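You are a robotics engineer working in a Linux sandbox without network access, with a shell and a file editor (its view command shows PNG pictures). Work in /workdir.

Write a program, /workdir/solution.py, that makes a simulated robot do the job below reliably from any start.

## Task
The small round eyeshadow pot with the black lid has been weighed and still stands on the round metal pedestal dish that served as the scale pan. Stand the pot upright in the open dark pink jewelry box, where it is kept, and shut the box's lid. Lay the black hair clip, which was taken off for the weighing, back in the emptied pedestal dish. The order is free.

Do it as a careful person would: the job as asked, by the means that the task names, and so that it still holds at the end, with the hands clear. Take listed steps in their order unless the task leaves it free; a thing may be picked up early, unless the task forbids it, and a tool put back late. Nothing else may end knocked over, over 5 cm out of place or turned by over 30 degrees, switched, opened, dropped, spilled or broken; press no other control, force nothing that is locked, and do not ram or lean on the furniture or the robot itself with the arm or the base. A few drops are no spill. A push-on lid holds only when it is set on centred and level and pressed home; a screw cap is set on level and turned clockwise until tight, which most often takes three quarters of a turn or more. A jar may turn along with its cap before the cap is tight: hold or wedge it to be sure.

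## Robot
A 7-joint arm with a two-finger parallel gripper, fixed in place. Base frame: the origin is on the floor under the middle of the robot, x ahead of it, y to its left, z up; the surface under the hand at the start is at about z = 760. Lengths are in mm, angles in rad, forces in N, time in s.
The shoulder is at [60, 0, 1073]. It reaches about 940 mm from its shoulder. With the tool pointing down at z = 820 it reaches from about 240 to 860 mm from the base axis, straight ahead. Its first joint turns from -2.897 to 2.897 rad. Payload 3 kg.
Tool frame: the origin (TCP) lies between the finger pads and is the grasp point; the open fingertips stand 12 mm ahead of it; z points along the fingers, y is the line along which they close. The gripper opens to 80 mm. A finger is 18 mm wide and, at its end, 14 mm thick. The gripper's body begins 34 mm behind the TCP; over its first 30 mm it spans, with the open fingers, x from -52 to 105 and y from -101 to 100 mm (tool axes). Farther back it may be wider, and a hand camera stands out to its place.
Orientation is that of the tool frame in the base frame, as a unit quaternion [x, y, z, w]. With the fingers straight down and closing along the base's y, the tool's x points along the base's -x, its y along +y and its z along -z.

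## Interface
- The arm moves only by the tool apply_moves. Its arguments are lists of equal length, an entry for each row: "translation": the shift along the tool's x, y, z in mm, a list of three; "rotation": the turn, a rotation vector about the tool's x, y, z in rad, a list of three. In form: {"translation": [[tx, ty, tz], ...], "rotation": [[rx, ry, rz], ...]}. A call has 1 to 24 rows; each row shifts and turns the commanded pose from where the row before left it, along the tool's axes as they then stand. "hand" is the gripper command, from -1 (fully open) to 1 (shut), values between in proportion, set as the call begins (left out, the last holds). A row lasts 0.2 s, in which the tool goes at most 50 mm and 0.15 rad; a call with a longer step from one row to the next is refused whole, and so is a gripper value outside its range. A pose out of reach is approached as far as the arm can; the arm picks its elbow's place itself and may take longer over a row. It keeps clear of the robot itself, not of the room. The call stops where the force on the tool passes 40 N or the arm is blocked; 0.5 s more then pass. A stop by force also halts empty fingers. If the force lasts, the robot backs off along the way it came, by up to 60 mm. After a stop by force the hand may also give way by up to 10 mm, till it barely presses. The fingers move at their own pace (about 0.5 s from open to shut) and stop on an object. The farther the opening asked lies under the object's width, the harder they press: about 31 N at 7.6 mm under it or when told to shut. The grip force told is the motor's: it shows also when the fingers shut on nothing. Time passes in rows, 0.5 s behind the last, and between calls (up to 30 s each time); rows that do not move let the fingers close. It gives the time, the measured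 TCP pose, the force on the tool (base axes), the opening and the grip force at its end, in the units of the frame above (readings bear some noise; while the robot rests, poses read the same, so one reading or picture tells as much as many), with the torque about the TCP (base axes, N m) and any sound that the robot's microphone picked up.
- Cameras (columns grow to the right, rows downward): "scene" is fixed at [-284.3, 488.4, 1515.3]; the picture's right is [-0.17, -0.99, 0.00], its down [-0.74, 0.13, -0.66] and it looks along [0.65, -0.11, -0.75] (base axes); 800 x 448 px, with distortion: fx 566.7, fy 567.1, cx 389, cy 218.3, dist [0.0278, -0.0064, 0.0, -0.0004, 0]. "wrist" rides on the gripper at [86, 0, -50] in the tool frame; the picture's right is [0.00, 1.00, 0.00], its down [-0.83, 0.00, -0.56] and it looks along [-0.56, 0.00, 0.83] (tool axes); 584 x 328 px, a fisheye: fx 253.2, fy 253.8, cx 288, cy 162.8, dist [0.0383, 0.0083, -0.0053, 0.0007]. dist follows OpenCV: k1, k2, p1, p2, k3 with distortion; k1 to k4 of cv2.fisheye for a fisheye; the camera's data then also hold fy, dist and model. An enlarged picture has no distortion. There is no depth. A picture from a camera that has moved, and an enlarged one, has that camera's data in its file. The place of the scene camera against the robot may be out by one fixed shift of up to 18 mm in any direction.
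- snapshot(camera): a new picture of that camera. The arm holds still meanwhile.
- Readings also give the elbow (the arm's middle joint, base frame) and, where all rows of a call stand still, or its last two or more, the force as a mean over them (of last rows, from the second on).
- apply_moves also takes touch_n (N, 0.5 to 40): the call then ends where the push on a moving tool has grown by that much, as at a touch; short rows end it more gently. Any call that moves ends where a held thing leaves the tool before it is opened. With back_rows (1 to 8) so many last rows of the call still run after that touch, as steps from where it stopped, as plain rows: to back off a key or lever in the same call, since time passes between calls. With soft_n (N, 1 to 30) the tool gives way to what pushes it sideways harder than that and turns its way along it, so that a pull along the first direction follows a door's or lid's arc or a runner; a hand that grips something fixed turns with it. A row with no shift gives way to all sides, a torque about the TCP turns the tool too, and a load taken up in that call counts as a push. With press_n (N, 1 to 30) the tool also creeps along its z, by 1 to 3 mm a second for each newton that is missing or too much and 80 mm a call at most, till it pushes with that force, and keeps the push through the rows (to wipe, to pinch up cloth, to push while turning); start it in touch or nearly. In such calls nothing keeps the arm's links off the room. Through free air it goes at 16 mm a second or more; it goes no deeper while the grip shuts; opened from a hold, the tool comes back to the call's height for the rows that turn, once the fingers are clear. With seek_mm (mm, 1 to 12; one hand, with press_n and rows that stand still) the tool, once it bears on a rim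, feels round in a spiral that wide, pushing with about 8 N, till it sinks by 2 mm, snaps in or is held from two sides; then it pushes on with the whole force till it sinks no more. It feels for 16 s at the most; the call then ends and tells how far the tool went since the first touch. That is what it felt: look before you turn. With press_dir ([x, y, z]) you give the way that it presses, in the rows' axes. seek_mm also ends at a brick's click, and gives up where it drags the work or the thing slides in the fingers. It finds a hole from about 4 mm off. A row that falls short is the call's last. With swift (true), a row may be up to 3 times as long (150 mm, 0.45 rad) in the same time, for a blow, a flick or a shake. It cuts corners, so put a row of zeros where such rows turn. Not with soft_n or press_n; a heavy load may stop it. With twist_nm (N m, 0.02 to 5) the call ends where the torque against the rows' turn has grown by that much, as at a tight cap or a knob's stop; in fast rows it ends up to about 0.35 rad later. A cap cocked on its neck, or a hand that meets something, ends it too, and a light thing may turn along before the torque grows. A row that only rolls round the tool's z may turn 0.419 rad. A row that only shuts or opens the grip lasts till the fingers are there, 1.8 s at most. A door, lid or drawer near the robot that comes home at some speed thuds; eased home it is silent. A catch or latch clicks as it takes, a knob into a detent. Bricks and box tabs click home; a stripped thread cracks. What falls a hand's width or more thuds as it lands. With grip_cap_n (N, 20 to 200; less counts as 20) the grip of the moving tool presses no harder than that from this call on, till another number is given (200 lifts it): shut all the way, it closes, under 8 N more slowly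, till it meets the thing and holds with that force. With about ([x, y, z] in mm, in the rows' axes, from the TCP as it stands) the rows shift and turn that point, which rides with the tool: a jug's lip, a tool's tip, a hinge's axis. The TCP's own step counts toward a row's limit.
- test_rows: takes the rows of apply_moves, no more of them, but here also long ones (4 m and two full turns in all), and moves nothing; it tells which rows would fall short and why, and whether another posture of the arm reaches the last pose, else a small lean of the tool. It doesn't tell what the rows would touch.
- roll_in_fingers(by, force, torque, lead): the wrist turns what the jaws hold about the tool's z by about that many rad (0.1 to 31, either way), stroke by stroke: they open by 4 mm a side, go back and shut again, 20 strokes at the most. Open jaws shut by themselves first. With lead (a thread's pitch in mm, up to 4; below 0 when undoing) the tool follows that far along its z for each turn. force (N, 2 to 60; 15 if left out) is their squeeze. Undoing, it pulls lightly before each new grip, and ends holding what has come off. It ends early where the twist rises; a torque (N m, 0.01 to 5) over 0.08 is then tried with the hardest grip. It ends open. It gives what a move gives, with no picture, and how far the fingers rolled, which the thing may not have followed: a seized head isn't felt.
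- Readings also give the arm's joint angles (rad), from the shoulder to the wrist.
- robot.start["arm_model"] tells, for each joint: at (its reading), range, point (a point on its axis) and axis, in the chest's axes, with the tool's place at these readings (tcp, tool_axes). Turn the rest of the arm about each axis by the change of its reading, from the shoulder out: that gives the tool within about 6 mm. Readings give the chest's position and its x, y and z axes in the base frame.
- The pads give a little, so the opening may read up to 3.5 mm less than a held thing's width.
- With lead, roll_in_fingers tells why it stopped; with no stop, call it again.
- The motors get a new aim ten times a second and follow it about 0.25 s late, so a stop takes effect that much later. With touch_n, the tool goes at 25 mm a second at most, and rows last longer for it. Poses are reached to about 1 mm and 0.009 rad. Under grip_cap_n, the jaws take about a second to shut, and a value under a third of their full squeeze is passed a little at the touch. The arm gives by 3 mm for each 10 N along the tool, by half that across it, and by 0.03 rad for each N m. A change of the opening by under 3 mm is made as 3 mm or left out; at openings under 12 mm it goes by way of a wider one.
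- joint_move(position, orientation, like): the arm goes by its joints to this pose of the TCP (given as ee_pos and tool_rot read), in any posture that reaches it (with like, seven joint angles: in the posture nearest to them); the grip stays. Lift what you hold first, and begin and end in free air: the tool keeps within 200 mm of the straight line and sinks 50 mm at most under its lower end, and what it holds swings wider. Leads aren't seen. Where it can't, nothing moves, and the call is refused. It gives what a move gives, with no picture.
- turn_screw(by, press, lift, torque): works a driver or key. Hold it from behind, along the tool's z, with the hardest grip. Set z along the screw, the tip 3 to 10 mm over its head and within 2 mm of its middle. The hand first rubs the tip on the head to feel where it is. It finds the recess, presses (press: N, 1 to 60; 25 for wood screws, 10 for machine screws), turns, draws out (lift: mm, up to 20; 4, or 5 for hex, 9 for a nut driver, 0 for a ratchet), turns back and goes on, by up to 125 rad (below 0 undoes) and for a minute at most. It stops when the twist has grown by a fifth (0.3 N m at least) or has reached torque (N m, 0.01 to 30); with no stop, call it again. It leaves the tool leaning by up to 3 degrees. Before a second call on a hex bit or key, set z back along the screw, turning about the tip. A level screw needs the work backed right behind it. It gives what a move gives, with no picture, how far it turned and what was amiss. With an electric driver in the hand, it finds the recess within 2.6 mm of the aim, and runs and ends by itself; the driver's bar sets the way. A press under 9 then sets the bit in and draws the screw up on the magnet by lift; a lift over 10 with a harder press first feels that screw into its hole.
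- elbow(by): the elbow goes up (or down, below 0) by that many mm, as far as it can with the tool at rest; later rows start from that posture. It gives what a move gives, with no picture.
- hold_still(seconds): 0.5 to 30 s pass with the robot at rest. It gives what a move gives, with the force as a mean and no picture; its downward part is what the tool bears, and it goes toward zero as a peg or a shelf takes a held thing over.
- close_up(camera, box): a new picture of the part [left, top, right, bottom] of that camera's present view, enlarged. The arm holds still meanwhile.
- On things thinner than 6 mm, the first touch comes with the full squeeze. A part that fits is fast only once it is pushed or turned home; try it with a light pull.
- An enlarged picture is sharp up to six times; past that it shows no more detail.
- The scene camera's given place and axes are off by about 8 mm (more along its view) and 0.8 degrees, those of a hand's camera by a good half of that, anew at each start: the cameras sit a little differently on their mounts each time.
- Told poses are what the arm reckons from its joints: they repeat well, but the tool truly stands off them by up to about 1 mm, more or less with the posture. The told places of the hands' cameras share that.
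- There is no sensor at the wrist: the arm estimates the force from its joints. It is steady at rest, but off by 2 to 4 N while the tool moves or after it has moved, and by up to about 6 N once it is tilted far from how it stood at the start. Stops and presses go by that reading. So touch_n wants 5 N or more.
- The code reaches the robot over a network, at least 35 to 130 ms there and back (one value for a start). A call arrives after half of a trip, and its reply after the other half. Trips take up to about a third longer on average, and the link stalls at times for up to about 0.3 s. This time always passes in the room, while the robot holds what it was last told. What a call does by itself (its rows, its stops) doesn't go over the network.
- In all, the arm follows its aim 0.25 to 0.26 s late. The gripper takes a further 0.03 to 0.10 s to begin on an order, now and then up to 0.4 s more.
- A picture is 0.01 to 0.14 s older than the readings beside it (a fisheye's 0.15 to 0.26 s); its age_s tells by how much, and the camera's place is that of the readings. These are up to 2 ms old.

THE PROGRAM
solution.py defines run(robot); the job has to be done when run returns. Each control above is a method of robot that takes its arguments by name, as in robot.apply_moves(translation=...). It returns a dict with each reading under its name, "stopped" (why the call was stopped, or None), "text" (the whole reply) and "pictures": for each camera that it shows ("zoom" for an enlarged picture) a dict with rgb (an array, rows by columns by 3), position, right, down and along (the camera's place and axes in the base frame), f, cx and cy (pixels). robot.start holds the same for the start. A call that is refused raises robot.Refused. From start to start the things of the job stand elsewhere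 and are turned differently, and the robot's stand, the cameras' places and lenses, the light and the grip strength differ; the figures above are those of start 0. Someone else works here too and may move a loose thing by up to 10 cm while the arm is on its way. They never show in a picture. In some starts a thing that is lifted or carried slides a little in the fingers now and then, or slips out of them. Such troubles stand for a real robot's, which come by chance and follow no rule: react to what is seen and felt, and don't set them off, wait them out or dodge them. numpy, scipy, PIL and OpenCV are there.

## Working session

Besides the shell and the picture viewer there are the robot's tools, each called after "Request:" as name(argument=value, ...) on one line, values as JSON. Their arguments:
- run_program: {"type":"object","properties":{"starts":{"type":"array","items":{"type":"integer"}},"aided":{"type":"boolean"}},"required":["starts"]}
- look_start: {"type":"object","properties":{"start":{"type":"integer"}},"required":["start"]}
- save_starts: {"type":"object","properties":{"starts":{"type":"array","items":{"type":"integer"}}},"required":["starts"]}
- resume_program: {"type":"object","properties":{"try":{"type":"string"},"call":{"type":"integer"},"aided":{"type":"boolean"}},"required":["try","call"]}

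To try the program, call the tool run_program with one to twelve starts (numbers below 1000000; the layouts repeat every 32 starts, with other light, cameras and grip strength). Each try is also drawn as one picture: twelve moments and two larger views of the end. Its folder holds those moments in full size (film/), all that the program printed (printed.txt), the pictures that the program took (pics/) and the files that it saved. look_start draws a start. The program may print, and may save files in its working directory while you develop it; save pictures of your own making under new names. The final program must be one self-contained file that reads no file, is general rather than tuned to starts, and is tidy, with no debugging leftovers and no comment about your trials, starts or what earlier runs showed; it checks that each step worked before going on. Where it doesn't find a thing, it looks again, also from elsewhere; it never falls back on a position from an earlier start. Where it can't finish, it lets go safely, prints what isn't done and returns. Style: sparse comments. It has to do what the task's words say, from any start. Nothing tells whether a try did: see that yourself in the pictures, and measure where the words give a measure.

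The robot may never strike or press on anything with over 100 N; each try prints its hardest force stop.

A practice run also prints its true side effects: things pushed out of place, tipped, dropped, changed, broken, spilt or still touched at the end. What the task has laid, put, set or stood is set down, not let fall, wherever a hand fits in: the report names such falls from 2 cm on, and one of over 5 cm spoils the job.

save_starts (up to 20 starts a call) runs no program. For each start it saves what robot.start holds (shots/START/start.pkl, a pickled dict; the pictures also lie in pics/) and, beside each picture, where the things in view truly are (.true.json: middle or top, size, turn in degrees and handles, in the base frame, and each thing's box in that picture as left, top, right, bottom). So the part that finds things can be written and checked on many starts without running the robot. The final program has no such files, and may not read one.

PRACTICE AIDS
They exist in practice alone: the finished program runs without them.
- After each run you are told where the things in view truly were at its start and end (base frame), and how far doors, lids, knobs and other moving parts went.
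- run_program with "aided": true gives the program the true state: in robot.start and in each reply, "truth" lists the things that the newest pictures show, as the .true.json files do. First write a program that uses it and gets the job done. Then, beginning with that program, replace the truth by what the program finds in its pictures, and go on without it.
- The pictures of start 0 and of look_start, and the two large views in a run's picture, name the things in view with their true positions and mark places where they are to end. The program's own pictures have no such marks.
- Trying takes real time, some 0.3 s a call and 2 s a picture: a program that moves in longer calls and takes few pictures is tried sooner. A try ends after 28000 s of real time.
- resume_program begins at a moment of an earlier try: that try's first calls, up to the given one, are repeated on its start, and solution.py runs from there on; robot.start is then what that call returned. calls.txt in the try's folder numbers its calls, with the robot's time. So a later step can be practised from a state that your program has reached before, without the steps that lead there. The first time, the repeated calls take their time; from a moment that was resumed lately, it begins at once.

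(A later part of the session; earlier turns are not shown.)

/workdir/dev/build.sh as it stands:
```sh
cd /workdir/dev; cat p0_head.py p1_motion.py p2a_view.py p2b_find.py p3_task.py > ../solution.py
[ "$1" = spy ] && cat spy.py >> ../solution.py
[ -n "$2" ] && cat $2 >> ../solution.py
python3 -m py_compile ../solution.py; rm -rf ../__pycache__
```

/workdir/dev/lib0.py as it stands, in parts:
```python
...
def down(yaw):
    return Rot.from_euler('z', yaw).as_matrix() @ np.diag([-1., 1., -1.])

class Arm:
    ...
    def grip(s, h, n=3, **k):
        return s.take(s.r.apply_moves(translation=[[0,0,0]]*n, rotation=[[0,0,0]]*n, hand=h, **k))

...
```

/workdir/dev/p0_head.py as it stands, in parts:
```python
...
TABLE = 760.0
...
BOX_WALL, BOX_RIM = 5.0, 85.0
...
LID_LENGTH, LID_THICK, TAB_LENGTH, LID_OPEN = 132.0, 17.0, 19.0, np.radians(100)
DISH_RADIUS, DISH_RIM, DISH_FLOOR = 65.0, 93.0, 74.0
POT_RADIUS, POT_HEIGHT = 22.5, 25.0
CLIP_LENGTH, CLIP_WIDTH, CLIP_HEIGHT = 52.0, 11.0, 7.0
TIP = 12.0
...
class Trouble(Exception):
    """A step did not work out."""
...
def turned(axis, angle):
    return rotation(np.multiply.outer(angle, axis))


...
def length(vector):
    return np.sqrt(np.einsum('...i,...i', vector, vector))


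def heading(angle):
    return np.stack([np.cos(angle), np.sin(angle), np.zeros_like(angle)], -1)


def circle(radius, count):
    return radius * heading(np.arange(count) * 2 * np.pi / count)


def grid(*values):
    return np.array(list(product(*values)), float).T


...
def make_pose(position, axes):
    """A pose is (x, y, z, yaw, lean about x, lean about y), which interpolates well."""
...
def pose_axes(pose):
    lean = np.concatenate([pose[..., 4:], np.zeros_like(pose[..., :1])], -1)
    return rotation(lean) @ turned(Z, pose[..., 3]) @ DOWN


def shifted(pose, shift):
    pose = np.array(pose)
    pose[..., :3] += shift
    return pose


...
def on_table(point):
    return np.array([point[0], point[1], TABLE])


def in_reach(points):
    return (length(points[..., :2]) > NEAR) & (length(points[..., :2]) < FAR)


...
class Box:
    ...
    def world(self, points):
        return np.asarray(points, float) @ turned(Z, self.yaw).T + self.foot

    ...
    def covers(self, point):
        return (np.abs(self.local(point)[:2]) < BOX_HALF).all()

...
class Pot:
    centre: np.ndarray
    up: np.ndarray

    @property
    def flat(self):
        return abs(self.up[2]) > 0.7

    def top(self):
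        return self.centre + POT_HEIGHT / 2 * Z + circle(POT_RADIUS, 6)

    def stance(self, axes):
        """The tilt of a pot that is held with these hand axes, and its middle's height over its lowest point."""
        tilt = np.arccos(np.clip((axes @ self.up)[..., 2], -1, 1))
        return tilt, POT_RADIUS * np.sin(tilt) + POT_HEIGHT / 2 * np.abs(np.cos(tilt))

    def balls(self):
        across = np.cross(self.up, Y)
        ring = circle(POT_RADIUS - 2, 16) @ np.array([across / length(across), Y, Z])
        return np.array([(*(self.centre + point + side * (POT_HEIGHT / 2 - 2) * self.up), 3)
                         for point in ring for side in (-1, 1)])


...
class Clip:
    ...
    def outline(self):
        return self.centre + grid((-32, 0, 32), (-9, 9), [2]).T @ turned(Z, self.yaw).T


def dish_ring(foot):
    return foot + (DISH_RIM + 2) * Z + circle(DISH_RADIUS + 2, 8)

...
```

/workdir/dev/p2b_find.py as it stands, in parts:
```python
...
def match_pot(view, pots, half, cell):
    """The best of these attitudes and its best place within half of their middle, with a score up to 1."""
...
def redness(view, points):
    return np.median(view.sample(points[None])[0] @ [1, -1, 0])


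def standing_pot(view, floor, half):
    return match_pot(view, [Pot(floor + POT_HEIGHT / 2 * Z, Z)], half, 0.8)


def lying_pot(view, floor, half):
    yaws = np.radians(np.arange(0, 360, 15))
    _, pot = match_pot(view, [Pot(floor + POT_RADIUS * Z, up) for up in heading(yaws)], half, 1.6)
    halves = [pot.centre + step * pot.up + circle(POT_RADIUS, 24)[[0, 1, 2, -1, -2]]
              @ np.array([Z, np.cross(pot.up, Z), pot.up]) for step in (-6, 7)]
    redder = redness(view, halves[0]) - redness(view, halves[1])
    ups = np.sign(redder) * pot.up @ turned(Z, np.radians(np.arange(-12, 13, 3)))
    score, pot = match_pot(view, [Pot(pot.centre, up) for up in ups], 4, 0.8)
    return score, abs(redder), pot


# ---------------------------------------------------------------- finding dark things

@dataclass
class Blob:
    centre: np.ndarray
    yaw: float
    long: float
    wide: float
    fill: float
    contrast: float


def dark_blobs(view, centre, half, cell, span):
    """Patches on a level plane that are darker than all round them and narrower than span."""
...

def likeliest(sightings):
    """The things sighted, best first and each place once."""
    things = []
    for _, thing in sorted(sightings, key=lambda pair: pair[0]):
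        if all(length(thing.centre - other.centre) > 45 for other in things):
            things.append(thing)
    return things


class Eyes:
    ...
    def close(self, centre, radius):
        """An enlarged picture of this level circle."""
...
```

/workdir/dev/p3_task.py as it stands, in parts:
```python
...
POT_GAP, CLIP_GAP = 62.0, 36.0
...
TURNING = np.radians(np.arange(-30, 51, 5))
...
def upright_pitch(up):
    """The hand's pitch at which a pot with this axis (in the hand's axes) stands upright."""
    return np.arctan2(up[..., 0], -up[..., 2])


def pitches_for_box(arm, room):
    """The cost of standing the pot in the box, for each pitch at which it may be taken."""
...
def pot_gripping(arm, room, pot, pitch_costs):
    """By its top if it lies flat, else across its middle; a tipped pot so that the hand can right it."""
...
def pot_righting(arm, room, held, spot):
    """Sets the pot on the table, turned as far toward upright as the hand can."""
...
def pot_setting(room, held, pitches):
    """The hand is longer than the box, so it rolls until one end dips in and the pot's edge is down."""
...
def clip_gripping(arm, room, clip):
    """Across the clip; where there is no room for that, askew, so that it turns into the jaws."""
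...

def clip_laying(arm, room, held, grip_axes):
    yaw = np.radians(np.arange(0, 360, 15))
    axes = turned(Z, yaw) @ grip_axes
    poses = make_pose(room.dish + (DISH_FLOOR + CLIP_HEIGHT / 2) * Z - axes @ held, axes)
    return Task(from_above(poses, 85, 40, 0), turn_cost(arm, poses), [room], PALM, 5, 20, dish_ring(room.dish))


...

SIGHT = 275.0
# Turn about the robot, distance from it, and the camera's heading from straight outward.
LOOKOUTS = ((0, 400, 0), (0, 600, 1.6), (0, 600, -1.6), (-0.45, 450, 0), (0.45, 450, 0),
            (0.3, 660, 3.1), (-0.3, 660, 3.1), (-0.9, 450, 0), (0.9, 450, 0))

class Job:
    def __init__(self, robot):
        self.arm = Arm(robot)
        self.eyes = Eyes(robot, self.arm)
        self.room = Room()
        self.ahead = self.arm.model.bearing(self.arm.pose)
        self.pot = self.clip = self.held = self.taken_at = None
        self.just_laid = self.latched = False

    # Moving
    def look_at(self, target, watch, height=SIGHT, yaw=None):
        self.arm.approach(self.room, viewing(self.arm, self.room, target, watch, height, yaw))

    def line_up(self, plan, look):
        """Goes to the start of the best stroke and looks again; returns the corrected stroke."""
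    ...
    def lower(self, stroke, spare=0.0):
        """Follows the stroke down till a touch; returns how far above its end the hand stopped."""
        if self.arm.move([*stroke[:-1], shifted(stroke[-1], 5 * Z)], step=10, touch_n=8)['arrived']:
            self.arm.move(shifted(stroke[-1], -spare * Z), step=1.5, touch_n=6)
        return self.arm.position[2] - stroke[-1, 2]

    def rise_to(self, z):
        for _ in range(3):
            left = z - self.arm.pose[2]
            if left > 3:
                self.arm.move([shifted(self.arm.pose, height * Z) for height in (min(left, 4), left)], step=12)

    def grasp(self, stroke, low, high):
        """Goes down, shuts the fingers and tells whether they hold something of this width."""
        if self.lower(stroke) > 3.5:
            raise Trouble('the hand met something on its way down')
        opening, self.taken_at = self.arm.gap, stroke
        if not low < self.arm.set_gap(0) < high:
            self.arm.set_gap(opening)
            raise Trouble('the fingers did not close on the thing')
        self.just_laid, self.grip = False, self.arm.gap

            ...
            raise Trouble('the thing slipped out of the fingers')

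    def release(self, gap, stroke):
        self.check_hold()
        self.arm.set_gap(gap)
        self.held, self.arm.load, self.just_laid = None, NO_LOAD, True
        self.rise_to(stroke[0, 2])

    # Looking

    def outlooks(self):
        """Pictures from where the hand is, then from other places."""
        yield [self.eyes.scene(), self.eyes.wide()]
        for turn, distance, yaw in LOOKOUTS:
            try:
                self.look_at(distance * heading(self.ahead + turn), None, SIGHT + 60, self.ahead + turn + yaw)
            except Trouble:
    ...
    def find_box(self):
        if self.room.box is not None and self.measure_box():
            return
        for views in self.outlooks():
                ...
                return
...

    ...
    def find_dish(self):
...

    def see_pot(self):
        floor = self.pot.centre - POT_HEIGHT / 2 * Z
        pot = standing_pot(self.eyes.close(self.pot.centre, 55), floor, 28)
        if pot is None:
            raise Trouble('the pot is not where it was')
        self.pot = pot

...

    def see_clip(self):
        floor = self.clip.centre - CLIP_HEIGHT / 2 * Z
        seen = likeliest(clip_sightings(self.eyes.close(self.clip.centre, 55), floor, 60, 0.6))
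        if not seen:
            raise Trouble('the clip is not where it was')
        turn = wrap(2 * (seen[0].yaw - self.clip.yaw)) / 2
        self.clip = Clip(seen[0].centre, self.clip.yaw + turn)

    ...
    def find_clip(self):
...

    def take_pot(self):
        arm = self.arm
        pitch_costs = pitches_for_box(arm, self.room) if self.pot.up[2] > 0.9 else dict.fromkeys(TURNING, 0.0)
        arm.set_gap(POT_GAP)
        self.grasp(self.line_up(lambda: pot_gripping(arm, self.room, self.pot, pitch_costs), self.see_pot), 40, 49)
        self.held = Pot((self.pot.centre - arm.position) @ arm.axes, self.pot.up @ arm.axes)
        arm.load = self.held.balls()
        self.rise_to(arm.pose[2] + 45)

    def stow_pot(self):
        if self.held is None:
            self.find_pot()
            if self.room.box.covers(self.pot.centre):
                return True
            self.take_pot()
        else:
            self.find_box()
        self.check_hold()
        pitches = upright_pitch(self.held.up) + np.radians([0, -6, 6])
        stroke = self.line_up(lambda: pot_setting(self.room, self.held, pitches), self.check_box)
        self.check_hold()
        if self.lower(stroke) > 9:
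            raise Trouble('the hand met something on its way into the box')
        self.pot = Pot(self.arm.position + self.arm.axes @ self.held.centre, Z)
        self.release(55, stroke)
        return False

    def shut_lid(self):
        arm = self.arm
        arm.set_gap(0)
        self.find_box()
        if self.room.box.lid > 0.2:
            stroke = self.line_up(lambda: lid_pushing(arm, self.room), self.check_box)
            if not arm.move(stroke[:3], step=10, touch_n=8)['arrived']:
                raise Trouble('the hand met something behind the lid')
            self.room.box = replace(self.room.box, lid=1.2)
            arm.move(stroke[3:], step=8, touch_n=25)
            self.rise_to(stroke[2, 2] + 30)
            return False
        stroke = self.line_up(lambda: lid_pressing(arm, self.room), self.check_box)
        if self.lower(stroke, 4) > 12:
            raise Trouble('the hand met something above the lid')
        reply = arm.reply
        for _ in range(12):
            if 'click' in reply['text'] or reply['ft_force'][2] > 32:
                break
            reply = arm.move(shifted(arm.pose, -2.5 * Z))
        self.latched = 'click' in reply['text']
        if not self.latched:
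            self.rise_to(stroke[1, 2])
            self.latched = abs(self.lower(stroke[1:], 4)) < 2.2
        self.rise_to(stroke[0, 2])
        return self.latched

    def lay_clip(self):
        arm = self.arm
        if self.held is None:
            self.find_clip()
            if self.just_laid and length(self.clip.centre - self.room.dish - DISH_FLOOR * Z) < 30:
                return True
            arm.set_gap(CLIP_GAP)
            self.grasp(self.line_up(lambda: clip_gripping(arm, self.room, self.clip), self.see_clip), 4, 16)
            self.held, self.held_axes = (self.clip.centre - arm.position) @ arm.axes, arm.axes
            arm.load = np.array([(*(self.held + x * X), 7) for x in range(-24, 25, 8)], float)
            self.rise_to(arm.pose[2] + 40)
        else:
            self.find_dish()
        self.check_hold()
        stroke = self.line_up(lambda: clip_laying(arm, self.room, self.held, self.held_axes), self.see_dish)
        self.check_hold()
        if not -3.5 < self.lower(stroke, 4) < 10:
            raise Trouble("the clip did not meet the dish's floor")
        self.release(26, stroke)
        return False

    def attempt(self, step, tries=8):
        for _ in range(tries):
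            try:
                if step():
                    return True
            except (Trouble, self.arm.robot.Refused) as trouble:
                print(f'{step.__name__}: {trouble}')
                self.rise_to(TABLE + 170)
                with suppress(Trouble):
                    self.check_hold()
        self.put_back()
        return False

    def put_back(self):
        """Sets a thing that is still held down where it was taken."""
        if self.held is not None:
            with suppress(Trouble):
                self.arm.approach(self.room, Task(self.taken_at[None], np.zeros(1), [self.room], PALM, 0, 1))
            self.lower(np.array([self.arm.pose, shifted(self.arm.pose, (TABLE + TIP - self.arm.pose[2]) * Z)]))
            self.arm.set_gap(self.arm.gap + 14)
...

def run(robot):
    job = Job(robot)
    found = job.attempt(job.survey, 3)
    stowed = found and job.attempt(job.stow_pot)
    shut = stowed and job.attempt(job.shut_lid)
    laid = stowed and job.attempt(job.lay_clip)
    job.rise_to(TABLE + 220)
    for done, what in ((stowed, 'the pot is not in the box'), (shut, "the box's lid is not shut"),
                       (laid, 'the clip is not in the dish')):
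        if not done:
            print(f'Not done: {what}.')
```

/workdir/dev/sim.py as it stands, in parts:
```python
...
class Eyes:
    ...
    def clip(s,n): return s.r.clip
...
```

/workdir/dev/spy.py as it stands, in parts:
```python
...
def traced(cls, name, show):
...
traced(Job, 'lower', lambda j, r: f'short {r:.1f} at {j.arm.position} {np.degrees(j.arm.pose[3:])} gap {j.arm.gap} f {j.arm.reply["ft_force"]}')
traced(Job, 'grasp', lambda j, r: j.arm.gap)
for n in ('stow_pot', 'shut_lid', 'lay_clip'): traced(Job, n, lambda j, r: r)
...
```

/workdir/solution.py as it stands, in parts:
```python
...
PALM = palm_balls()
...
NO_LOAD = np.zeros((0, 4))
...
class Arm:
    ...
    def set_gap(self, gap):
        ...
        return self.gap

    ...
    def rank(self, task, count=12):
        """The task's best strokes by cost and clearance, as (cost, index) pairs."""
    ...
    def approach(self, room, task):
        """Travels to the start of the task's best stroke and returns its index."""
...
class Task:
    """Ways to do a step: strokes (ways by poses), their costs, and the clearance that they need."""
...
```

View /workdir/start0/pics/000_scene.png

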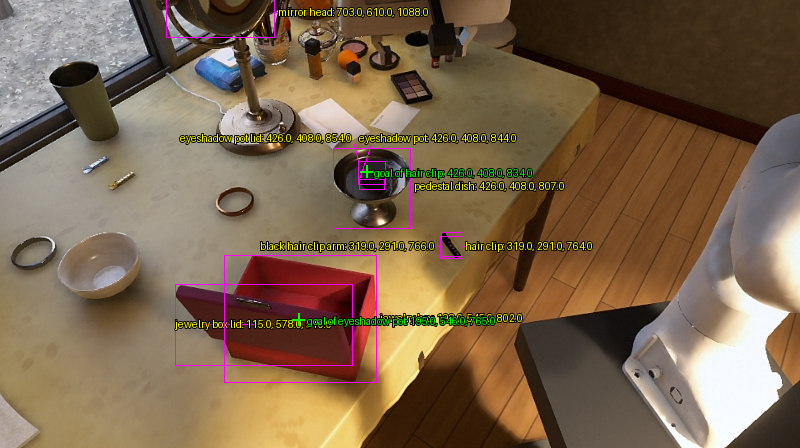

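```bash
cd /workdir/dev && cp p3_task.py bak1_p3.py && cp p2b_find.py bak1_p2b.py && python3 - <<'EOF'
import re
s=open('p2b_find.py').read()
old=s[s.index("def standing_pot("):s.index("# ---------------------------------------------------------------- finding dark things")]
new='''def lying_pot(view, floor, half):
    """The redder end of a pot on its side is its bottom."""
    yaws = np.radians(np.arange(0, 360, 15))
    _, pot = match_pot(view, [Pot(floor + POT_RADIUS * Z, up) for up in heading(yaws)], half, 1.6)
    ridge = circle(POT_RADIUS, 24)[[0, 1, 2, -1, -2]] @ np.array([Z, np.cross(pot.up, Z), pot.up])
    redder = redness(view, pot.centre + ridge - 6 * pot.up) - redness(view, pot.centre + ridge + 7 * pot.up)
    ups = np.copysign(1, redder) * pot.up @ turned(Z, np.radians(np.arange(-12, 13, 3)))
    score, pot = match_pot(view, [Pot(pot.centre, up) for up in ups], 4, 0.8)
    return score * min(abs(redder) / 0.15, 1), pot


def pot_sightings(view, floor, half):
    """The pot near this point of a surface, flat or else on its side, as a (misfit, pot) pair."""
    score, pot = match_pot(view, [Pot(floor + POT_HEIGHT / 2 * Z, Z)], half, 0.8)
    if score < 0.48:
        score, pot = lying_pot(view, floor, half)
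    if score > 0.46:
        yield 1 - score, pot


'''
s=s.replace(old,new)
s=s.replace('''def likeliest(sightings):''','''def pot_hints(view, near):
    """Dark patches of the pot's size on the table, as (misfit, patch) pairs; nearer ones fit better."""
    for blob in dark_blobs(view, on_table(near) + POT_HEIGHT * 0.7 * Z, 500, 2.0, 80):
        if blob.wide > 24 and blob.fill > 0.6 and in_reach(blob.centre):
            yield length(blob.centre - near) / 100 + abs(blob.long - 54) / 12 + abs(blob.wide - 44) / 12, blob


def likeliest(sightings):''')
open('p2b_find.py','w').write(s)

s=open('p0_head.py').read()
s=s.replace('''    def top(self):
''','''    @property
    def foot(self):
        return self.centre - (POT_HEIGHT / 2 if self.flat else POT_RADIUS) * Z

    def top(self):
''')
open('p0_head.py','w').write(s)

s=open('p3_task.py').read()
s=s.replace('''        self.pot = self.clip = self.held = self.taken_at = None
        self.just_laid = self.latched = False
''','''        self.pot = self.clip = self.pot_width = None
        self.grip = self.laid = None
        self.latched = False
''')
s=s.replace('''class Job:
''','''@dataclass
class Grip:
    """A thing in the hand's axes, the opening that held it and the stroke that took it."""
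    thing: object
    gap: float
    stroke: np.ndarray


class Job:
''')
old=s[s.index("    def grasp(self"):s.index("    # Looking")]
new='''    def close_on(self, stroke, low, high):
        """Goes down and shuts the fingers on something of this width."""
        self.laid = None
        if self.lower(stroke) > 3.5:
            raise Trouble('the hand met something on its way down')
        opening = self.arm.gap
        if not low < self.arm.set_gap(0) < high:
            self.arm.set_gap(opening)
            raise Trouble('the fingers did not close on the thing')

    def lift(self, thing, stroke):
        self.grip, self.arm.load = Grip(thing, self.arm.gap, stroke), thing.balls()
        self.rise_to(self.arm.pose[2] + 45)
        self.check_hold()

    def check_hold(self):
        if self.grip and self.arm.gap < 0.6 * self.grip.gap:
            self.grip, self.arm.load = None, NO_LOAD
            raise Trouble('the thing slipped out of the fingers')

    def release(self, gap, stroke):
        self.check_hold()
        self.laid = self.arm.position + self.arm.axes @ self.grip.thing.centre
        self.arm.set_gap(gap)
        self.grip, self.arm.load = None, NO_LOAD
        self.rise_to(stroke[0, 2])

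'''
s=s.replace(old,new)
old=s[s.index("    def see_pot(self"):s.index("    def see_clip(self")]
new='''    def floor_under(self, point):
        if self.room.box.covers(point):
            return on_table(point) + (BOX_RIM + LID_THICK if self.latched else BOX_WALL) * Z
        in_dish = length((point - self.room.dish)[:2]) < DISH_RADIUS and point[2] > TABLE + DISH_FLOOR - 10
        return on_table(point) + in_dish * DISH_FLOOR * Z

    def pots_at(self, point):
        return pot_sightings(self.eyes.close(point, 55), self.floor_under(point), 28)

    def see_pot(self):
        seen = likeliest(self.pots_at(self.pot.centre))
        if not seen or abs(seen[0].up @ self.pot.up) < 0.8:
            raise Trouble('the pot is not where it was')
        self.pot = replace(seen[0], up=seen[0].up * np.sign(seen[0].up @ self.pot.up))

    def pots_in_dish(self):
        view, _ = self.find_dish()
        return pot_sightings(view, self.room.dish + DISH_FLOOR * Z, 30)

    def pots_in_box(self):
        self.find_box()
        box = self.room.box
        view = self.eyes.close(box.foot + BOX_WALL * Z, 125)
        return [(misfit, pot) for along in (-48, 0, 48)
                for misfit, pot in pot_sightings(view, box.world([0, along, BOX_WALL]), 42) if box.covers(pot.centre)]

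    def pot_searches(self):
        """Looks where the pot was put, then in the dish and the box, then all over the table."""
        last, checked = self.arm.position, []
        if self.laid is not None:
            yield self.pots_at(self.laid)
            yield self.pots_in_box()
        yield self.pots_in_dish()
        yield self.pots_in_box()
        for views in self.outlooks():
            hints = likeliest(pair for view in views for pair in pot_hints(view, last))
            fresh = [hint.centre for hint in hints if self.room(hint.centre) > 0
                     and all(length(hint.centre - place) > 30 for place in checked)]
            for place in fresh[:2]:
                checked.append(place)
                with suppress(Trouble):
                    self.look_at(place, Pot(place, Z).top(), 190)
                    yield self.pots_at(place)

    def find_pot(self):
        for sightings in self.pot_searches():
            for self.pot in likeliest(sightings):
                return
        raise Trouble('the pot is not in sight')

'''
s=s.replace(old,new)
old=s[s.index("    def take_pot(self"):s.index("    def shut_lid(self")]
new='''    def take_pot(self):
        """The pot's lid is wider than its body, so the opening tells if it lies upside down."""
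        arm, upright = self.arm, self.pot.up[2] > 0.9
        pitch_costs = pitches_for_box(arm, self.room) if upright else dict.fromkeys(TURNING, 0.0)
        arm.set_gap(POT_GAP)
        stroke = self.line_up(lambda: pot_gripping(arm, self.room, self.pot, pitch_costs), self.see_pot)
        self.close_on(stroke, 39, 49)
        self.pot_width = self.pot_width or arm.gap
        if upright and arm.gap < self.pot_width - 1:
            self.pot.up = -Z
            arm.set_gap(POT_GAP)
            self.rise_to(stroke[0, 2])
            self.take_pot()
        else:
            self.lift(Pot((self.pot.centre - arm.position) @ arm.axes, self.pot.up @ arm.axes), stroke)

    def out_of_grasp(self):
        return not self.arm.rank(pot_gripping(self.arm, self.room, self.pot, {0.0: 0.0}), count=1)

    def right_pot(self):
        spot = self.pot.foot if self.pot.foot[2] < TABLE + 1 else self.room.dish + DISH_FLOOR * Z
        task = pot_righting(self.arm, self.room, self.grip.thing, spot)
        stroke = task.strokes[self.arm.approach(self.room, task)]
        self.check_hold()
        if self.lower(stroke, 1) > 12:
            raise Trouble('the hand met something while it set the pot down')
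        self.release(POT_GAP, stroke)

    def set_pot_in_box(self):
        held = self.grip.thing
        pitches = upright_pitch(held.up) + np.radians([0, -6, 6])
        stroke = self.line_up(lambda: pot_setting(self.room, held, pitches), self.check_box)
        self.check_hold()
        if self.lower(stroke) > 9:
            raise Trouble('the hand met something on its way into the box')
        self.release(55, stroke)

    def stow_pot(self):
        if self.grip:
            self.find_box()
        else:
            self.find_pot()
            if self.pot.flat and self.room.box.covers(self.pot.centre):
                if self.laid is not None or self.out_of_grasp():
                    return True
            self.take_pot()
        if self.pot.up[2] > 0.9:
            self.set_pot_in_box()
        else:
            self.right_pot()
        return False

'''
s=s.replace(old,new)
old=s[s.index("    def lay_clip(self"):s.index("def run(robot)")]
new='''    def lay_clip(self):
        arm = self.arm
        if self.grip:
            self.find_dish()
        else:
            self.find_clip()
            if self.laid is not None and length(self.clip.centre - self.room.dish - DISH_FLOOR * Z) < 30:
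                return True
            arm.set_gap(CLIP_GAP)
            stroke = self.line_up(lambda: clip_gripping(arm, self.room, self.clip), self.see_clip)
            self.close_on(stroke, 4, 16)
            self.lift(Clip((self.clip.centre - arm.position) @ arm.axes, 0.0), stroke)
        stroke = self.line_up(lambda: clip_laying(arm, self.room, self.grip), self.see_dish)
        self.check_hold()
        if not -3.5 < self.lower(stroke, 4) < 10:
            raise Trouble("the clip did not meet the dish's floor")
        self.release(26, stroke)
        return False

    def attempt(self, step, tries=10):
        self.laid = None
        for _ in range(tries):
            try:
                if step():
                    return True
            except (Trouble, self.arm.robot.Refused) as trouble:
                print(f'{step.__name__}: {trouble}')
                self.rise_to(TABLE + 170)
                with suppress(Trouble):
                    self.check_hold()
        self.put_back()
        return False

    def put_back(self):
        """Sets a thing that is still held down where it was taken, or else on what lies below."""
        if self.grip:
            arm, stroke = self.arm, self.grip.stroke
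            with suppress(Trouble):
                arm.approach(self.room, Task(stroke[None], np.zeros(1), [self.room], PALM, 0, 1))
            self.lower(np.array([arm.pose, shifted(arm.pose, (TABLE + TIP - arm.pose[2]) * Z)]))
            arm.set_gap(arm.gap + 14)
            self.grip, arm.load = None, NO_LOAD
            self.rise_to(TABLE + 170)


'''
s=s.replace(old,new)
s=s.replace('''def clip_laying(arm, room, held, grip_axes):
    yaw = np.radians(np.arange(0, 360, 15))
    axes = turned(Z, yaw) @ grip_axes
    poses = make_pose(room.dish + (DISH_FLOOR + CLIP_HEIGHT / 2) * Z - axes @ held, axes)''','''def clip_laying(arm, room, grip):
    axes = turned(Z, np.radians(np.arange(0, 360, 15))) @ pose_axes(grip.stroke[-1])
    poses = make_pose(room.dish + (DISH_FLOOR + CLIP_HEIGHT / 2) * Z - axes @ grip.thing.centre, axes)''')
open('p3_task.py','w').write(s)
s=open('p0_head.py').read()
s=s.replace('''        return self.centre + grid((-32, 0, 32), (-9, 9), [2]).T @ turned(Z, self.yaw).T
''','''        return self.centre + grid((-32, 0, 32), (-9, 9), [2]).T @ turned(Z, self.yaw).T

    def balls(self):
        return np.array([(*(self.centre + step * heading(self.yaw)), 7) for step in range(-24, 25, 8)])
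''')
open('p0_head.py','w').write(s)
s=open('spy.py').read()
s=s.replace("traced(Job, 'grasp', lambda j, r: j.arm.gap)","traced(Job, 'close_on', lambda j, r: j.arm.gap)")
open('spy.py','w').write(s)
EOF
cd .. && bash dev/build.sh spy && python3 -m pyflakes solution.py 2>/dev/null | head; grep -n "self.held\|just_laid\|taken_at" solution.py
```

```text
(no output)
```

```bash
cd /workdir/dev && python3 - <<'EOF'
s=open('p3_task.py').read()
s=s.replace('''            yield self.pots_at(self.laid)
            yield self.pots_in_box()
''','''            sightings = list(self.pots_at(self.laid))
            self.find_box()
            yield sightings
''')
s=s.replace('''            self.lift(Pot((self.pot.centre - arm.position) @ arm.axes, self.pot.up @ arm.axes), stroke)
''','''            up = self.pot.up @ arm.axes * ALONG_PADS
            self.lift(Pot((self.pot.centre - arm.position) @ arm.axes * ALONG_PADS, up / length(up)), stroke)
''')
s=s.replace("self.lift(Clip((self.clip.centre - arm.position) @ arm.axes, 0.0), stroke)","self.lift(Clip((self.clip.centre - arm.position) @ arm.axes * ALONG_PADS, 0.0), stroke)")
s=s.replace('''SIGHT = 275.0
''','''SIGHT = 275.0
ALONG_PADS = X + Z
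''')
open('p3_task.py','w').write(s)
EOF
cd .. && bash dev/build.sh spy
```

```text
(no output)
```

Request:
run_program(starts=[100,101,102,103,104,105])

```text
start 100: the program ran to its end; ended at 188 s after 106 calls; force stops 0; side effects: none; picture: runs/018_start100/film.png
truly, at the start (base frame, mm): eyeshadow pot middle [445.0, 431.0, 844.0], turned -45.0 degrees; case top [197.0, 700.0, 765.0], turned -139.0 degrees; jewelry box lid middle [254.0, 635.0, 910.0], turned to 100.0 degrees (shut 0.0, open 100.0); hair clip middle [413.0, 280.0, 764.0], turned -41.0 degrees; clip stand top [445.0, 431.0, 834.0], turned -45.0 degrees; eyeshadow pot lid middle [445.0, 431.0, 854.0], turned -45.0 degrees; pedestal dish middle [445.0, 431.0, 807.0], turned -45.0 degrees
truly, at the end (base frame, mm): jewelry box lid middle [196.0, 700.0, 854.0], turned to -0.0 degrees (shut 0.0, open 100.0); hair clip middle [447.0, 429.0, 838.0], turned -48.0 degrees; clip stand top [445.0, 431.0, 834.0], turned -45.0 degrees; black hair clip arm middle [447.0, 429.0, 840.0], turned to -0.0 degrees (shut 0.0, open 24.0); pedestal dish middle [445.0, 431.0, 807.0], turned -45.0 degrees; bangle middle [508.0, 678.0, 765.0], turned -45.0 degrees; mirror head middle [774.0, 539.0, 1088.0], turned to -0.0 degrees (shut 0.0, open 180.0); mirror light knob middle [730.0, 489.0, 790.0], turned to 0.0 degrees (shut 0.0, open 120.0); makeup mirror middle [774.0, 539.0, 929.0], turned -45.0 degrees; paper tissue middle [766.0, 389.0, 762.0], its own corners [[679.0, 394.0, 762.0], [723.0, 311.0, 760.0], [856.0, 381.0, 760.0], [808.0, 468.0, 760.0]], 100% lying open; jewelry box middle [195.0, 702.0, 802.0], turned -139.0 degrees; swatch card middle [760.0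, 251.0, 760.0], turned -39.0 degrees
truly, parts that move: jewelry box lid turns from 0 (shut) to 100 (open) degrees: 100 at the start, -0 to 100 on the way, -0 at the end; black hair clip arm turns from 0 (shut) to 24 (open) degrees: -0 at the start, -0 to -0 on the way, -0 at the end; mirror head turns from 0 (shut) to 180 (open) degrees: -0 at the start, -0 to -0 on the way, -0 at the end; gold hair clip arm turns from 0 (shut) to 24 (open) degrees: -0 at the start, -0 to -0 on the way, -0 at the end; palette lid turns from 0 (shut) to 135 (open) degrees: -0 at the start, -0 to -0 on the way, -0 at the end; mirror light knob turns from 0 (shut) to 120 (open) degrees: 0 at the start, 0 to 0 on the way, 0 at the end
lay_clip: the arm stopped on its way (stopped in row 11: the held thing left the tool; the commanded pose is now the measured one)
lay_clip: the fingers did not close on the thing

start 101: the program ran to its end; ended at 132 s after 71 calls; force stops 0; side effects: none; picture: runs/018_start101/film.png
truly, at the start (base frame, mm): eyeshadow pot middle [361.0, 417.0, 844.0], turned -45.0 degrees; case top [104.0, 603.0, 765.0], turned 37.0 degrees; jewelry box lid middle [52.0, 672.0, 910.0], turned to 100.0 degrees (shut 0.0, open 100.0); hair clip middle [326.0, 272.0, 764.0], turned 8.0 degrees; clip stand top [361.0, 417.0, 834.0], turned -45.0 degrees; jewelry box middle [106.0, 601.0, 802.0], turned 37.0 degrees; eyeshadow pot lid middle [361.0, 417.0, 854.0], turned -45.0 degrees; pedestal dish middle [361.0, 417.0, 807.0], turned -45.0 degrees
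truly, at the end (base frame, mm): jewelry box lid middle [104.0, 603.0, 854.0], turned to -0.0 degrees (shut 0.0, open 100.0); hair clip middle [357.0, 414.0, 838.0], turned 38.0 degrees; clip stand top [361.0, 417.0, 834.0], turned -45.0 degrees; black hair clip arm middle [357.0, 414.0, 840.0], turned to -0.0 degrees (shut 0.0, open 24.0); pedestal dish middle [361.0, 417.0, 807.0], turned -45.0 degrees; bangle middle [424.0, 665.0, 765.0], turned -45.0 degrees; jewelry box middle [106.0, 601.0, 802.0], turned 37.0 degrees; mirror light knob middle [695.0, 524.0, 790.0], turned to 0.0 degrees (shut 0.0, open 120.0); mirror head middle [738.0, 574.0, 1088.0], turned to -0.0 degrees (shut 0.0, open 180.0); paper tissue middle [731.0, 425.0, 762.0], its own corners [[644.0, 429.0, 762.0], [688.0, 346.0, 760.0], [820.0, 416.0, 760.0], [772.0, 503.0, 760.0]], 100% lying open
truly, parts that move: jewelry box lid turns from 0 (shut) to 100 (open) degrees: 100 at the start, -0 to 100 on the way, -0 at the end; black hair clip arm turns from 0 (shut) to 24 (open) degrees: -0 at the start, -0 to -0 on the way, -0 at the end; mirror head turns from 0 (shut) to 180 (open) degrees: -0 at the start, -0 to -0 on the way, -0 at the end; mirror light knob turns from 0 (shut) to 120 (open) degrees: 0 at the start, 0 to 0 on the way, 0 at the end

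start 102: the program ran to its end; ended at 174 s after 116 calls; force stops 0; side effects: none; picture: runs/018_start102/film.png
truly, at the start (base frame, mm): eyeshadow pot middle [415.0, 472.0, 844.0], turned -45.0 degrees; case top [51.0, 639.0, 765.0], turned 179.0 degrees; jewelry box lid middle [50.0, 552.0, 910.0], turned to 100.0 degrees (shut 0.0, open 100.0); hair clip middle [315.0, 529.0, 764.0], turned 22.0 degrees; clip stand top [415.0, 472.0, 834.0], turned -45.0 degrees; eyeshadow pot lid middle [415.0, 472.0, 854.0], turned -45.0 degrees; pedestal dish middle [415.0, 472.0, 807.0], turned -45.0 degrees
truly, at the end (base frame, mm): jewelry box lid middle [51.0, 639.0, 854.0], turned to -0.0 degrees (shut 0.0, open 100.0); hair clip middle [315.0, 528.0, 764.0], turned 23.0 degrees; clip stand top [415.0, 472.0, 834.0], turned -45.0 degrees; black hair clip arm middle [315.0, 528.0, 766.0], turned to -0.0 degrees (shut 0.0, open 24.0); pedestal dish middle [415.0, 472.0, 807.0], turned -45.0 degrees; jewelry box middle [51.0, 642.0, 802.0], turned 179.0 degrees; bangle middle [478.0, 719.0, 765.0], turned -45.0 degrees; mirror light knob middle [695.0, 524.0, 790.0], turned to 0.0 degrees (shut 0.0, open 120.0); brush washing bowl middle [337.0, 917.0, 786.0], turned -45.0 degrees
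truly, parts that move: jewelry box lid turns from 0 (shut) to 100 (open) degrees: 100 at the start, -0 to 100 on the way, -0 at the end; black hair clip arm turns from 0 (shut) to 24 (open) degrees: -0 at the start, -0 to -0 on the way, -0 at the end; mirror head turns from 0 (shut) to 180 (open) degrees: -0 at the start, -0 to -0 on the way, -0 at the end; mirror light knob turns from 0 (shut) to 120 (open) degrees: 0 at the start, 0 to 0 on the way, 0 at the end; gold hair clip arm turns from 0 (shut) to 24 (open) degrees: -0 at the start, -0 to -0 on the way, -0 at the end
lay_clip: the dish is not where it was
lay_clip: the dish is not where it was
lay_clip: the dish is not where it was
lay_clip: the dish is not where it was
lay_clip: the dish is not where it was
lay_clip: the dish is not where it was
lay_clip: the dish is not where it was
lay_clip: the dish is not where it was
lay_clip: the dish is not where it was
lay_clip: the dish is not where it was
Not done: the clip is not in the dish.

start 103: the program ran to its end; ended at 185 s after 96 calls; force stops 0; side effects: none; picture: runs/018_start103/film.png
truly, at the start (base frame, mm): eyeshadow pot middle [414.0, 421.0, 844.0], turned -45.0 degrees; case top [181.0, 723.0, 765.0], turned 7.0 degrees; jewelry box lid middle [170.0, 809.0, 910.0], turned to 100.0 degrees (shut 0.0, open 100.0); hair clip middle [385.0, 547.0, 764.0], turned -78.0 degrees; clip stand top [414.0, 421.0, 834.0], turned -45.0 degrees
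truly, at the end (base frame, mm): case top [181.0, 723.0, 765.0], turned 7.0 degrees; jewelry box lid middle [181.0, 722.0, 854.0], turned to -0.0 degrees (shut 0.0, open 100.0); hair clip middle [414.0, 421.0, 838.0], turned 7.0 degrees; clip stand top [414.0, 421.0, 834.0], turned -45.0 degrees; black hair clip arm middle [414.0, 421.0, 840.0], turned to -0.0 degrees (shut 0.0, open 24.0); pedestal dish middle [414.0, 421.0, 807.0], turned -45.0 degrees; bangle middle [477.0, 668.0, 765.0], turned -45.0 degrees; mirror head middle [738.0, 574.0, 1088.0], turned to -0.0 degrees (shut 0.0, open 180.0); paper tissue middle [731.0, 425.0, 762.0], its own corners [[644.0, 429.0, 762.0], [688.0, 346.0, 760.0], [820.0, 416.0, 760.0], [772.0, 503.0, 760.0]], 100% lying open; makeup mirror middle [738.0, 574.0, 929.0], turned -45.0 degrees; swatch card middle [725.0, 287.0, 760.0], turned -39.0 degrees; jewelry box middle [181.0, 720.0, 802.0], turned 7.0 degrees
truly, parts that move: jewelry box lid turns from 0 (shut) to 100 (open) degrees: 100 at the start, -0 to 100 on the way, -0 at the end; black hair clip arm turns from 0 (shut) to 24 (open) degrees: -0 at the start, -0 to -0 on the way, -0 at the end; mirror head turns from 0 (shut) to 180 (open) degrees: -0 at the start, -0 to -0 on the way, -0 at the end; mirror light knob turns from 0 (shut) to 120 (open) degrees: 0 at the start, 0 to 0 on the way, 0 at the end; gold hair clip arm turns from 0 (shut) to 24 (open) degrees: -0 at the start, -0 to -0 on the way, -0 at the end; silver hair clip arm turns from 0 (shut) to 24 (open) degrees: -0 at the start, -0 to -0 on the way, -0 at the end
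stow_pot: the arm stopped on its way (stopped in row 4: the held thing left the tool; the commanded pose is now the measured one)

start 104: the program ran to its end; ended at 192 s after 102 calls; force stops 0; side effects: none; picture: runs/018_start104/film.png
truly, at the start (base frame, mm): eyeshadow pot middle [494.0, 341.0, 844.0], turned -45.0 degrees; case top [147.0, 585.0, 765.0], turned 169.0 degrees; jewelry box lid middle [131.0, 500.0, 910.0], turned to 100.0 degrees (shut 0.0, open 100.0); hair clip middle [298.0, 387.0, 764.0], turned -39.0 degrees; clip stand top [494.0, 341.0, 834.0], turned -45.0 degrees; eyeshadow pot lid middle [494.0, 341.0, 854.0], turned -45.0 degrees; black hair clip arm middle [298.0, 387.0, 766.0], turned to -0.0 degrees (shut 0.0, open 24.0); pedestal dish middle [494.0, 341.0, 807.0], turned -45.0 degrees; jewelry box middle [148.0, 588.0, 802.0], turned 169.0 degrees
truly, at the end (base frame, mm): jewelry box lid middle [147.0, 586.0, 854.0], turned to -0.0 degrees (shut 0.0, open 100.0); hair clip middle [495.0, 338.0, 838.0], turned -47.0 degrees; clip stand top [494.0, 341.0, 834.0], turned -45.0 degrees; black hair clip arm middle [495.0, 338.0, 840.0], turned to -0.0 degrees (shut 0.0, open 24.0); pedestal dish middle [494.0, 341.0, 807.0], turned -45.0 degrees; bangle middle [557.0, 588.0, 765.0], turned -45.0 degrees; mirror light knob middle [730.0, 489.0, 790.0], turned to 0.0 degrees (shut 0.0, open 120.0); paper tissue middle [766.0, 389.0, 762.0], its own corners [[679.0, 394.0, 762.0], [723.0, 311.0, 760.0], [856.0, 381.0, 760.0], [808.0, 468.0, 760.0]], 100% lying open; swatch card middle [760.0, 251.0, 760.0], turned -39.0 degrees; makeup mirror middle [774.0, 539.0, 929.0], turned -45.0 degrees
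truly, parts that move: jewelry box lid turns from 0 (shut) to 100 (open) degrees: 100 at the start, -0 to 100 on the way, -0 at the end; black hair clip arm turns from 0 (shut) to 24 (open) degrees: -0 at the start, -0 to -0 on the way, -0 at the end; mirror light knob turns from 0 (shut) to 120 (open) degrees: 0 at the start, 0 to 0 on the way, 0 at the end; palette lid turns from 0 (shut) to 135 (open) degrees: -0 at the start, -0 to -0 on the way, -0 at the end
lay_clip: the thing slipped out of the fingers
lay_clip: the fingers did not close on the thing

start 105: the program ran to its end; ended at 131 s after 73 calls; force stops 0; side effects: none; picture: runs/018_start105/film.png
truly, at the start (base frame, mm): eyeshadow pot middle [573.0, 40.0, 844.0], turned -90.0 degrees; case top [448.0, 412.0, 765.0], turned -94.0 degrees; jewelry box lid middle [534.0, 405.0, 910.0], turned to 100.0 degrees (shut 0.0, open 100.0); hair clip middle [457.0, 201.0, 764.0], turned 114.0 degrees; clip stand top [573.0, 40.0, 834.0], turned -90.0 degrees; eyeshadow pot lid middle [573.0, 40.0, 854.0], turned -90.0 degrees; black hair clip arm middle [457.0, 201.0, 766.0], turned to -0.0 degrees (shut 0.0, open 24.0); pedestal dish middle [573.0, 40.0, 807.0], turned -90.0 degrees; jewelry box middle [445.0, 412.0, 802.0], turned -94.0 degrees
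truly, at the end (base frame, mm): jewelry box lid middle [448.0, 412.0, 854.0], turned to -0.0 degrees (shut 0.0, open 100.0); hair clip middle [573.0, 38.0, 838.0], turned 114.0 degrees; clip stand top [573.0, 40.0, 834.0], turned -90.0 degrees; black hair clip arm middle [573.0, 38.0, 840.0], turned to -0.0 degrees (shut 0.0, open 24.0); pedestal dish middle [573.0, 40.0, 807.0], turned -90.0 degrees; mirror head middle [878.0, -116.0, 1088.0], turned to -0.0 degrees (shut 0.0, open 180.0); bangle middle [793.0, 170.0, 765.0], turned -90.0 degrees; mirror light knob middle [812.0, -121.0, 790.0], turned to 0.0 degrees (shut 0.0, open 120.0); makeup mirror middle [878.0, -116.0, 929.0], turned -90.0 degrees; paper tissue middle [767.0, -217.0, 762.0], its own corners [[709.0, -152.0, 762.0], [681.0, -241.0, 760.0], [824.0, -286.0, 760.0], [852.0, -190.0, 760.0]], 100% lying open; swatch card middle [665.0, -310.0, 760.0], turned -84.0 degrees; jewelry box middle [445.0, 412.0, 802.0], turned -95.0 degrees
truly, parts that move: jewelry box lid turns from 0 (shut) to 100 (open) degrees: 100 at the start, -0 to 100 on the way, -0 at the end; black hair clip arm turns from 0 (shut) to 24 (open) degrees: -0 at the start, -0 to -0 on the way, -0 at the end; mirror head turns from 0 (shut) to 180 (open) degrees: -0 at the start, -0 to -0 on the way, -0 at the end; mirror light knob turns from 0 (shut) to 120 (open) degrees: 0 at the start, 0 to 0 on the way, 0 at the end; gold hair clip arm turns from 0 (shut) to 24 (open) degrees: -0 at the start, -0 to -0 on the way, -0 at the end
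```

```bash
cd /workdir/runs && cat 018_start102/log.txt | cut -c1-190 | head -60; ls 018_start102 | tr '\n' ' '
```

```text
[2 t0] box_from True [ 56.  642.2] 89.4 lid 100
[5 t7] box_from True [ 48.6 646. ] 88.6 lid 100
[9 t13] see_dish [412.1 479.1] 63
[11 t15] see_dish [411.6 478.8] 63
[13 t18] see_dish [405.9 470.3] 64
[15 t22] see_dish [415.7 463.4] 70
[17 t27] box_from True [ 51.9 638.9] 89.2 lid 100
[17 t27] survey [413.7 471. ] [-5.7  3.4  0.2] [-0.2 -0.2 -0. ]
[19 t31] see_dish [414.7 471. ] 70
[19 t31] find_pot Pot(centre=array([413.9, 471.8, 846.5]), up=array([0., 0., 1.]))
[22 t40] see_pot Pot(centre=array([413.9, 470.2, 846.5]), up=array([0., 0., 1.]))
[24 t45] lower short 0.4 at [414.7 469.9 860.4] [140.    9.   10.7] gap 62.0 f [-0.4, 1.2, 1.1]
[25 t46] close_on 43.8
[28 t55] check_box None [ 51.9 638.9] 89.2 lid 100
[30 t62] lower short 0.3 at [ 19.5 659.7 805.3] [-89.9  -7.7  14. ] gap 43.7 f [-0.4, 0.1, 1.3]
[32 t66] stow_pot False
[35 t70] box_from True [ 50.9 638.9] 89.4 lid 100
[35 t70] find_pot Pot(centre=array([ 10.8, 659.5, 777.5]), up=array([0., 0., 1.]))
[35 t70] stow_pot True
[38 t73] box_from True [ 51. 639.] 89.1 lid 100
[40 t77] check_box None [ 51. 639.] 89.1 lid 100
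[43 t89] shut_lid False
[46 t94] box_from True [ 50.6 638.4] 89.2 lid 1
[48 t97] check_box None [ 50.6 638.4] 89.2 lid 1
call 50 heard: click
call 50 stopped in row 6: the force on the tool changed by as much as was asked; the commanded pose now lies on the ro
[50 t102] lower short 2.6 at [ 51.9 685.4 876.6] [-150.7   -0.4    0. ] gap 0.0 f [0.4, 0.8, 0.9]
[51 t104] shut_lid True
[55 t108] see_clip [313.2 527.8 763.5] 23
[58 t111] see_clip [313.8 527.  763.5] 23
[60 t118] lower short -0.6 at [303.  523.1 775.5] [-157.2    9.3  -22.1] gap 36.0 f [-2.0, 0.2, 0.9]
[61 t119] close_on 9.9
[65 t125] see_dish TROUBLE the dish is not where it was
[65 t125] lay_clip TROUBLE the dish is not where it was
[67 t127] see_dish [414.2 471.1] 65
[70 t128] see_dish TROUBLE the dish is not where it was
[70 t128] lay_clip TROUBLE the dish is not where it was
[72 t130] see_dish [414.7 471. ] 63
[75 t132] see_dish TROUBLE the dish is not where it was
[75 t132] lay_clip TROUBLE the dish is not where it was
[77 t134] see_dish [414.5 471.2] 63
[80 t136] see_dish TROUBLE the dish is not where it was
[80 t136] lay_clip TROUBLE the dish is not where it was
[82 t138] see_dish [414.1 471. ] 63
[85 t140] see_dish TROUBLE the dish is not where it was
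[85 t140] lay_clip TROUBLE the dish is not where it was
[87 t142] see_dish [414.1 471.2] 63
[90 t143] see_dish TROUBLE the dish is not where it was
[90 t143] lay_clip TROUBLE the dish is not where it was
[92 t145] see_dish [414.4 471.3] 63
[95 t147] see_dish TROUBLE the dish is not where it was
[95 t147] lay_clip TROUBLE the dish is not where it was
[97 t149] see_dish [414.4 471.1] 64
[100 t151] see_dish TROUBLE the dish is not where it was
[100 t151] lay_clip TROUBLE the dish is not where it was
[102 t153] see_dish [414.5 470.7] 62
[105 t154] see_dish TROUBLE the dish is not where it was
[105 t154] lay_clip TROUBLE the dish is not where it was
[107 t156] see_dish [414.1 471.2] 64
[110 t158] see_dish TROUBLE the dish is not where it was
calls.txt film film.png log.txt pics printed.txt solution.py w002.pkl w005.pkl w007.pkl w009.pkl w011.pkl w013.pkl w015.pkl w017.pkl w019.pkl w022.pkl w028.pkl w033.pkl w035.pkl w038.pkl w040.pkl w046.pkl w048.pkl w053.pkl w055.pkl w058.pkl w064.pkl w065.pkl w067.pkl w069.pkl w070.pkl w072.pkl w074.pkl w075.pkl w077.pkl w079.pkl w080.pkl w082.pkl w084.pkl w085.pkl w087.pkl w089.pkl w090.pkl w092.pkl w094.pkl w095.pkl w097.pkl w099.pkl w100.pkl w102.pkl w104.pkl w105.pkl w107.pkl w109.pkl w110.pkl 
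```

```bash
cd /workdir/runs && for n in 100 104; do echo == $n; grep -n "" 018_start$n/log.txt | cut -c1-190 | sed -n '/shut_lid True/,$p'; done; echo == 103; cut -c1-190 018_start103/log.txt | sed -n '/survey/,/stow_pot True/p'
```

```text
== 100
28:[55 t102] shut_lid True
29:[59 t107] see_clip [413.6 278.8 763.5] 139
30:[62 t111] see_clip [412.8 278.7 763.5] 139
31:[64 t118] lower short -0.0 at [415.6 276.9 775.1] [-51.1   9.2   7.5] gap 36.0 f [1.3, -0.6, 1.3]
32:[65 t119] close_on 9.9
33:call 67 heard: thud
34:call 67 stopped in row 11: the held thing left the tool; the commanded pose is now the measured one
35:[67 t124] lay_clip TROUBLE the arm stopped on its way (stopped in row 11: the held thing left the tool; the commanded pose is now the measured one)
36:[70 t128] see_dish [444.7 429.5] 66
37:[74 t131] see_clip [434.4 294.8 763.5] 150
38:[78 t138] see_clip [431.9 296.7 763.5] 150
39:[80 t145] lower short -0.0 at [432.7 295.7 775.1] [129.8   9.1   7.6] gap 36.0 f [-1.8, -0.5, 2.1]
40:[82 t148] close_on TROUBLE the fingers did not close on the thing
41:[82 t148] lay_clip TROUBLE the fingers did not close on the thing
42:[85 t154] see_dish [444.4 429.6] 70
43:[89 t158] see_clip [488.5 245.1 763.5] 147
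44:[92 t161] see_clip [487.9 245.5 763.5] 148
45:[94 t168] lower short -0.6 at [487.8 246.5 772.9] [147.5   0.    0. ] gap 36.0 f [2.4, -0.3, 2.0]
46:[95 t169] close_on 10.4
47:[98 t174] see_dish [446.1 428.9] 61
48:call 100 stopped in row 6: the force on the tool changed by as much as was asked; the commanded pose now lies on the ro
49:[100 t180] lower short 1.3 at [445.8 429.7 848.2] [132.4   0.    0.1] gap 9.8 f [1.1, -1.6, 2.1]
50:[102 t184] lay_clip False
51:[104 t186] see_dish [445.  429.1] 72
52:[106 t188] see_clip [446.2 428.5 837.5] 131
53:[106 t188] lay_clip True
54:cpu 13.815121295 calls 106
== 104
28:[53 t109] shut_lid True
29:[57 t113] see_clip [297.2 386.6 763.5] 140
30:[60 t118] see_clip [297.3 388.  763.5] 141
31:[62 t124] lower short 0.0 at [296.8 387.8 773.5] [141.   0.   0.] gap 36.0 f [-1.5, -0.4, -0.8]
32:[63 t126] close_on 10.1
33:call 64 stopped in row 6: the held thing left the tool; the commanded pose is now the measured one
34:[64 t128] lay_clip TROUBLE the thing slipped out of the fingers
35:[67 t134] see_dish [493.6 340.2] 61
36:[71 t138] see_clip [294.7 388.5 763.5] 138
37:[74 t142] see_clip [294.7 388.7 763.5] 138
38:[76 t148] lower short 0.4 at [294.5 388.6 773.9] [137.7   0.    0. ] gap 36.0 f [0.4, -0.9, -2.3]
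39:[78 t151] close_on TROUBLE the fingers did not close on the thing
40:[78 t151] lay_clip TROUBLE the fingers did not close on the thing
41:[81 t158] see_dish [493.4 340.3] 61
42:[85 t162] see_clip [279.3 314.2 763.5] 134
43:[88 t165] see_clip [280.2 314.  763.5] 133
44:[90 t172] lower short -0.7 at [280.6 314.4 772.8] [133.   0.   0.] gap 36.0 f [0.3, -1.2, -0.9]
45:[91 t173] close_on 10.4
46:[94 t178] see_dish [494.3 339.2] 56
47:call 96 stopped in row 7: the force on the tool changed by as much as was asked; the commanded pose now lies on the ro
48:[96 t184] lower short -0.0 at [493.9 339.2 846.8] [132.7   0.3   0. ] gap 10.4 f [-0.9, -1.2, -0.5]
49:[98 t188] lay_clip False
50:[100 t190] see_dish [493.8 340. ] 61
51:[102 t192] see_clip [494.2 338.7 837.5] 133
52:[102 t192] lay_clip True
53:cpu 18.373853223 calls 102
== 103
[16 t24] survey [414.  420.3] [ 1.2 -5.3 -1.6] [0.2 0.1 0. ]
[18 t29] see_dish [414.3 420.4] 65
[18 t29] find_pot Pot(centre=array([414.3, 420.4, 846.5]), up=array([0., 0., 1.]))
[21 t33] see_pot Pot(centre=array([413.5, 419.6, 846.5]), up=array([0., 0., 1.]))
[23 t38] lower short 0.6 at [413.3 419.3 860.6] [40.  0.  0.] gap 61.9 f [-0.3, 0.4, -0.2]
[24 t40] close_on 44.1
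call 26 stopped in row 4: the held thing left the tool; the commanded pose is now the measured one
[26 t44] stow_pot TROUBLE the arm stopped on its way (stopped in row 4: the held thing left the tool; the commanded pose is now the measured one)
[29 t48] see_dish [414.1 420.6] 67
[29 t48] find_pot Pot(centre=array([407.7, 437.4, 846.5]), up=array([0., 0., 1.]))
[32 t52] see_pot Pot(centre=array([408.5, 435. , 846.5]), up=array([0., 0., 1.]))
[34 t58] lower short 0.6 at [408.4 435.2 860.6] [110.   0.   0.] gap 61.6 f [0.7, -0.6, 0.3]
[35 t60] close_on 44.4
[38 t66] check_box None [181.8 722.7] 277.6 lid 100
[40 t73] lower short -0.1 at [218.6 728.  797.1] [ 97.5   2.2 -17.9] gap 44.4 f [1.1, -0.8, -0.7]
[42 t78] stow_pot False
[45 t81] box_from True [182.2 722.7] 277.6 lid 100
[45 t81] find_pot Pot(centre=array([226.1, 730. , 777.5]), up=array([0., 0., 1.]))
[45 t81] stow_pot True
```

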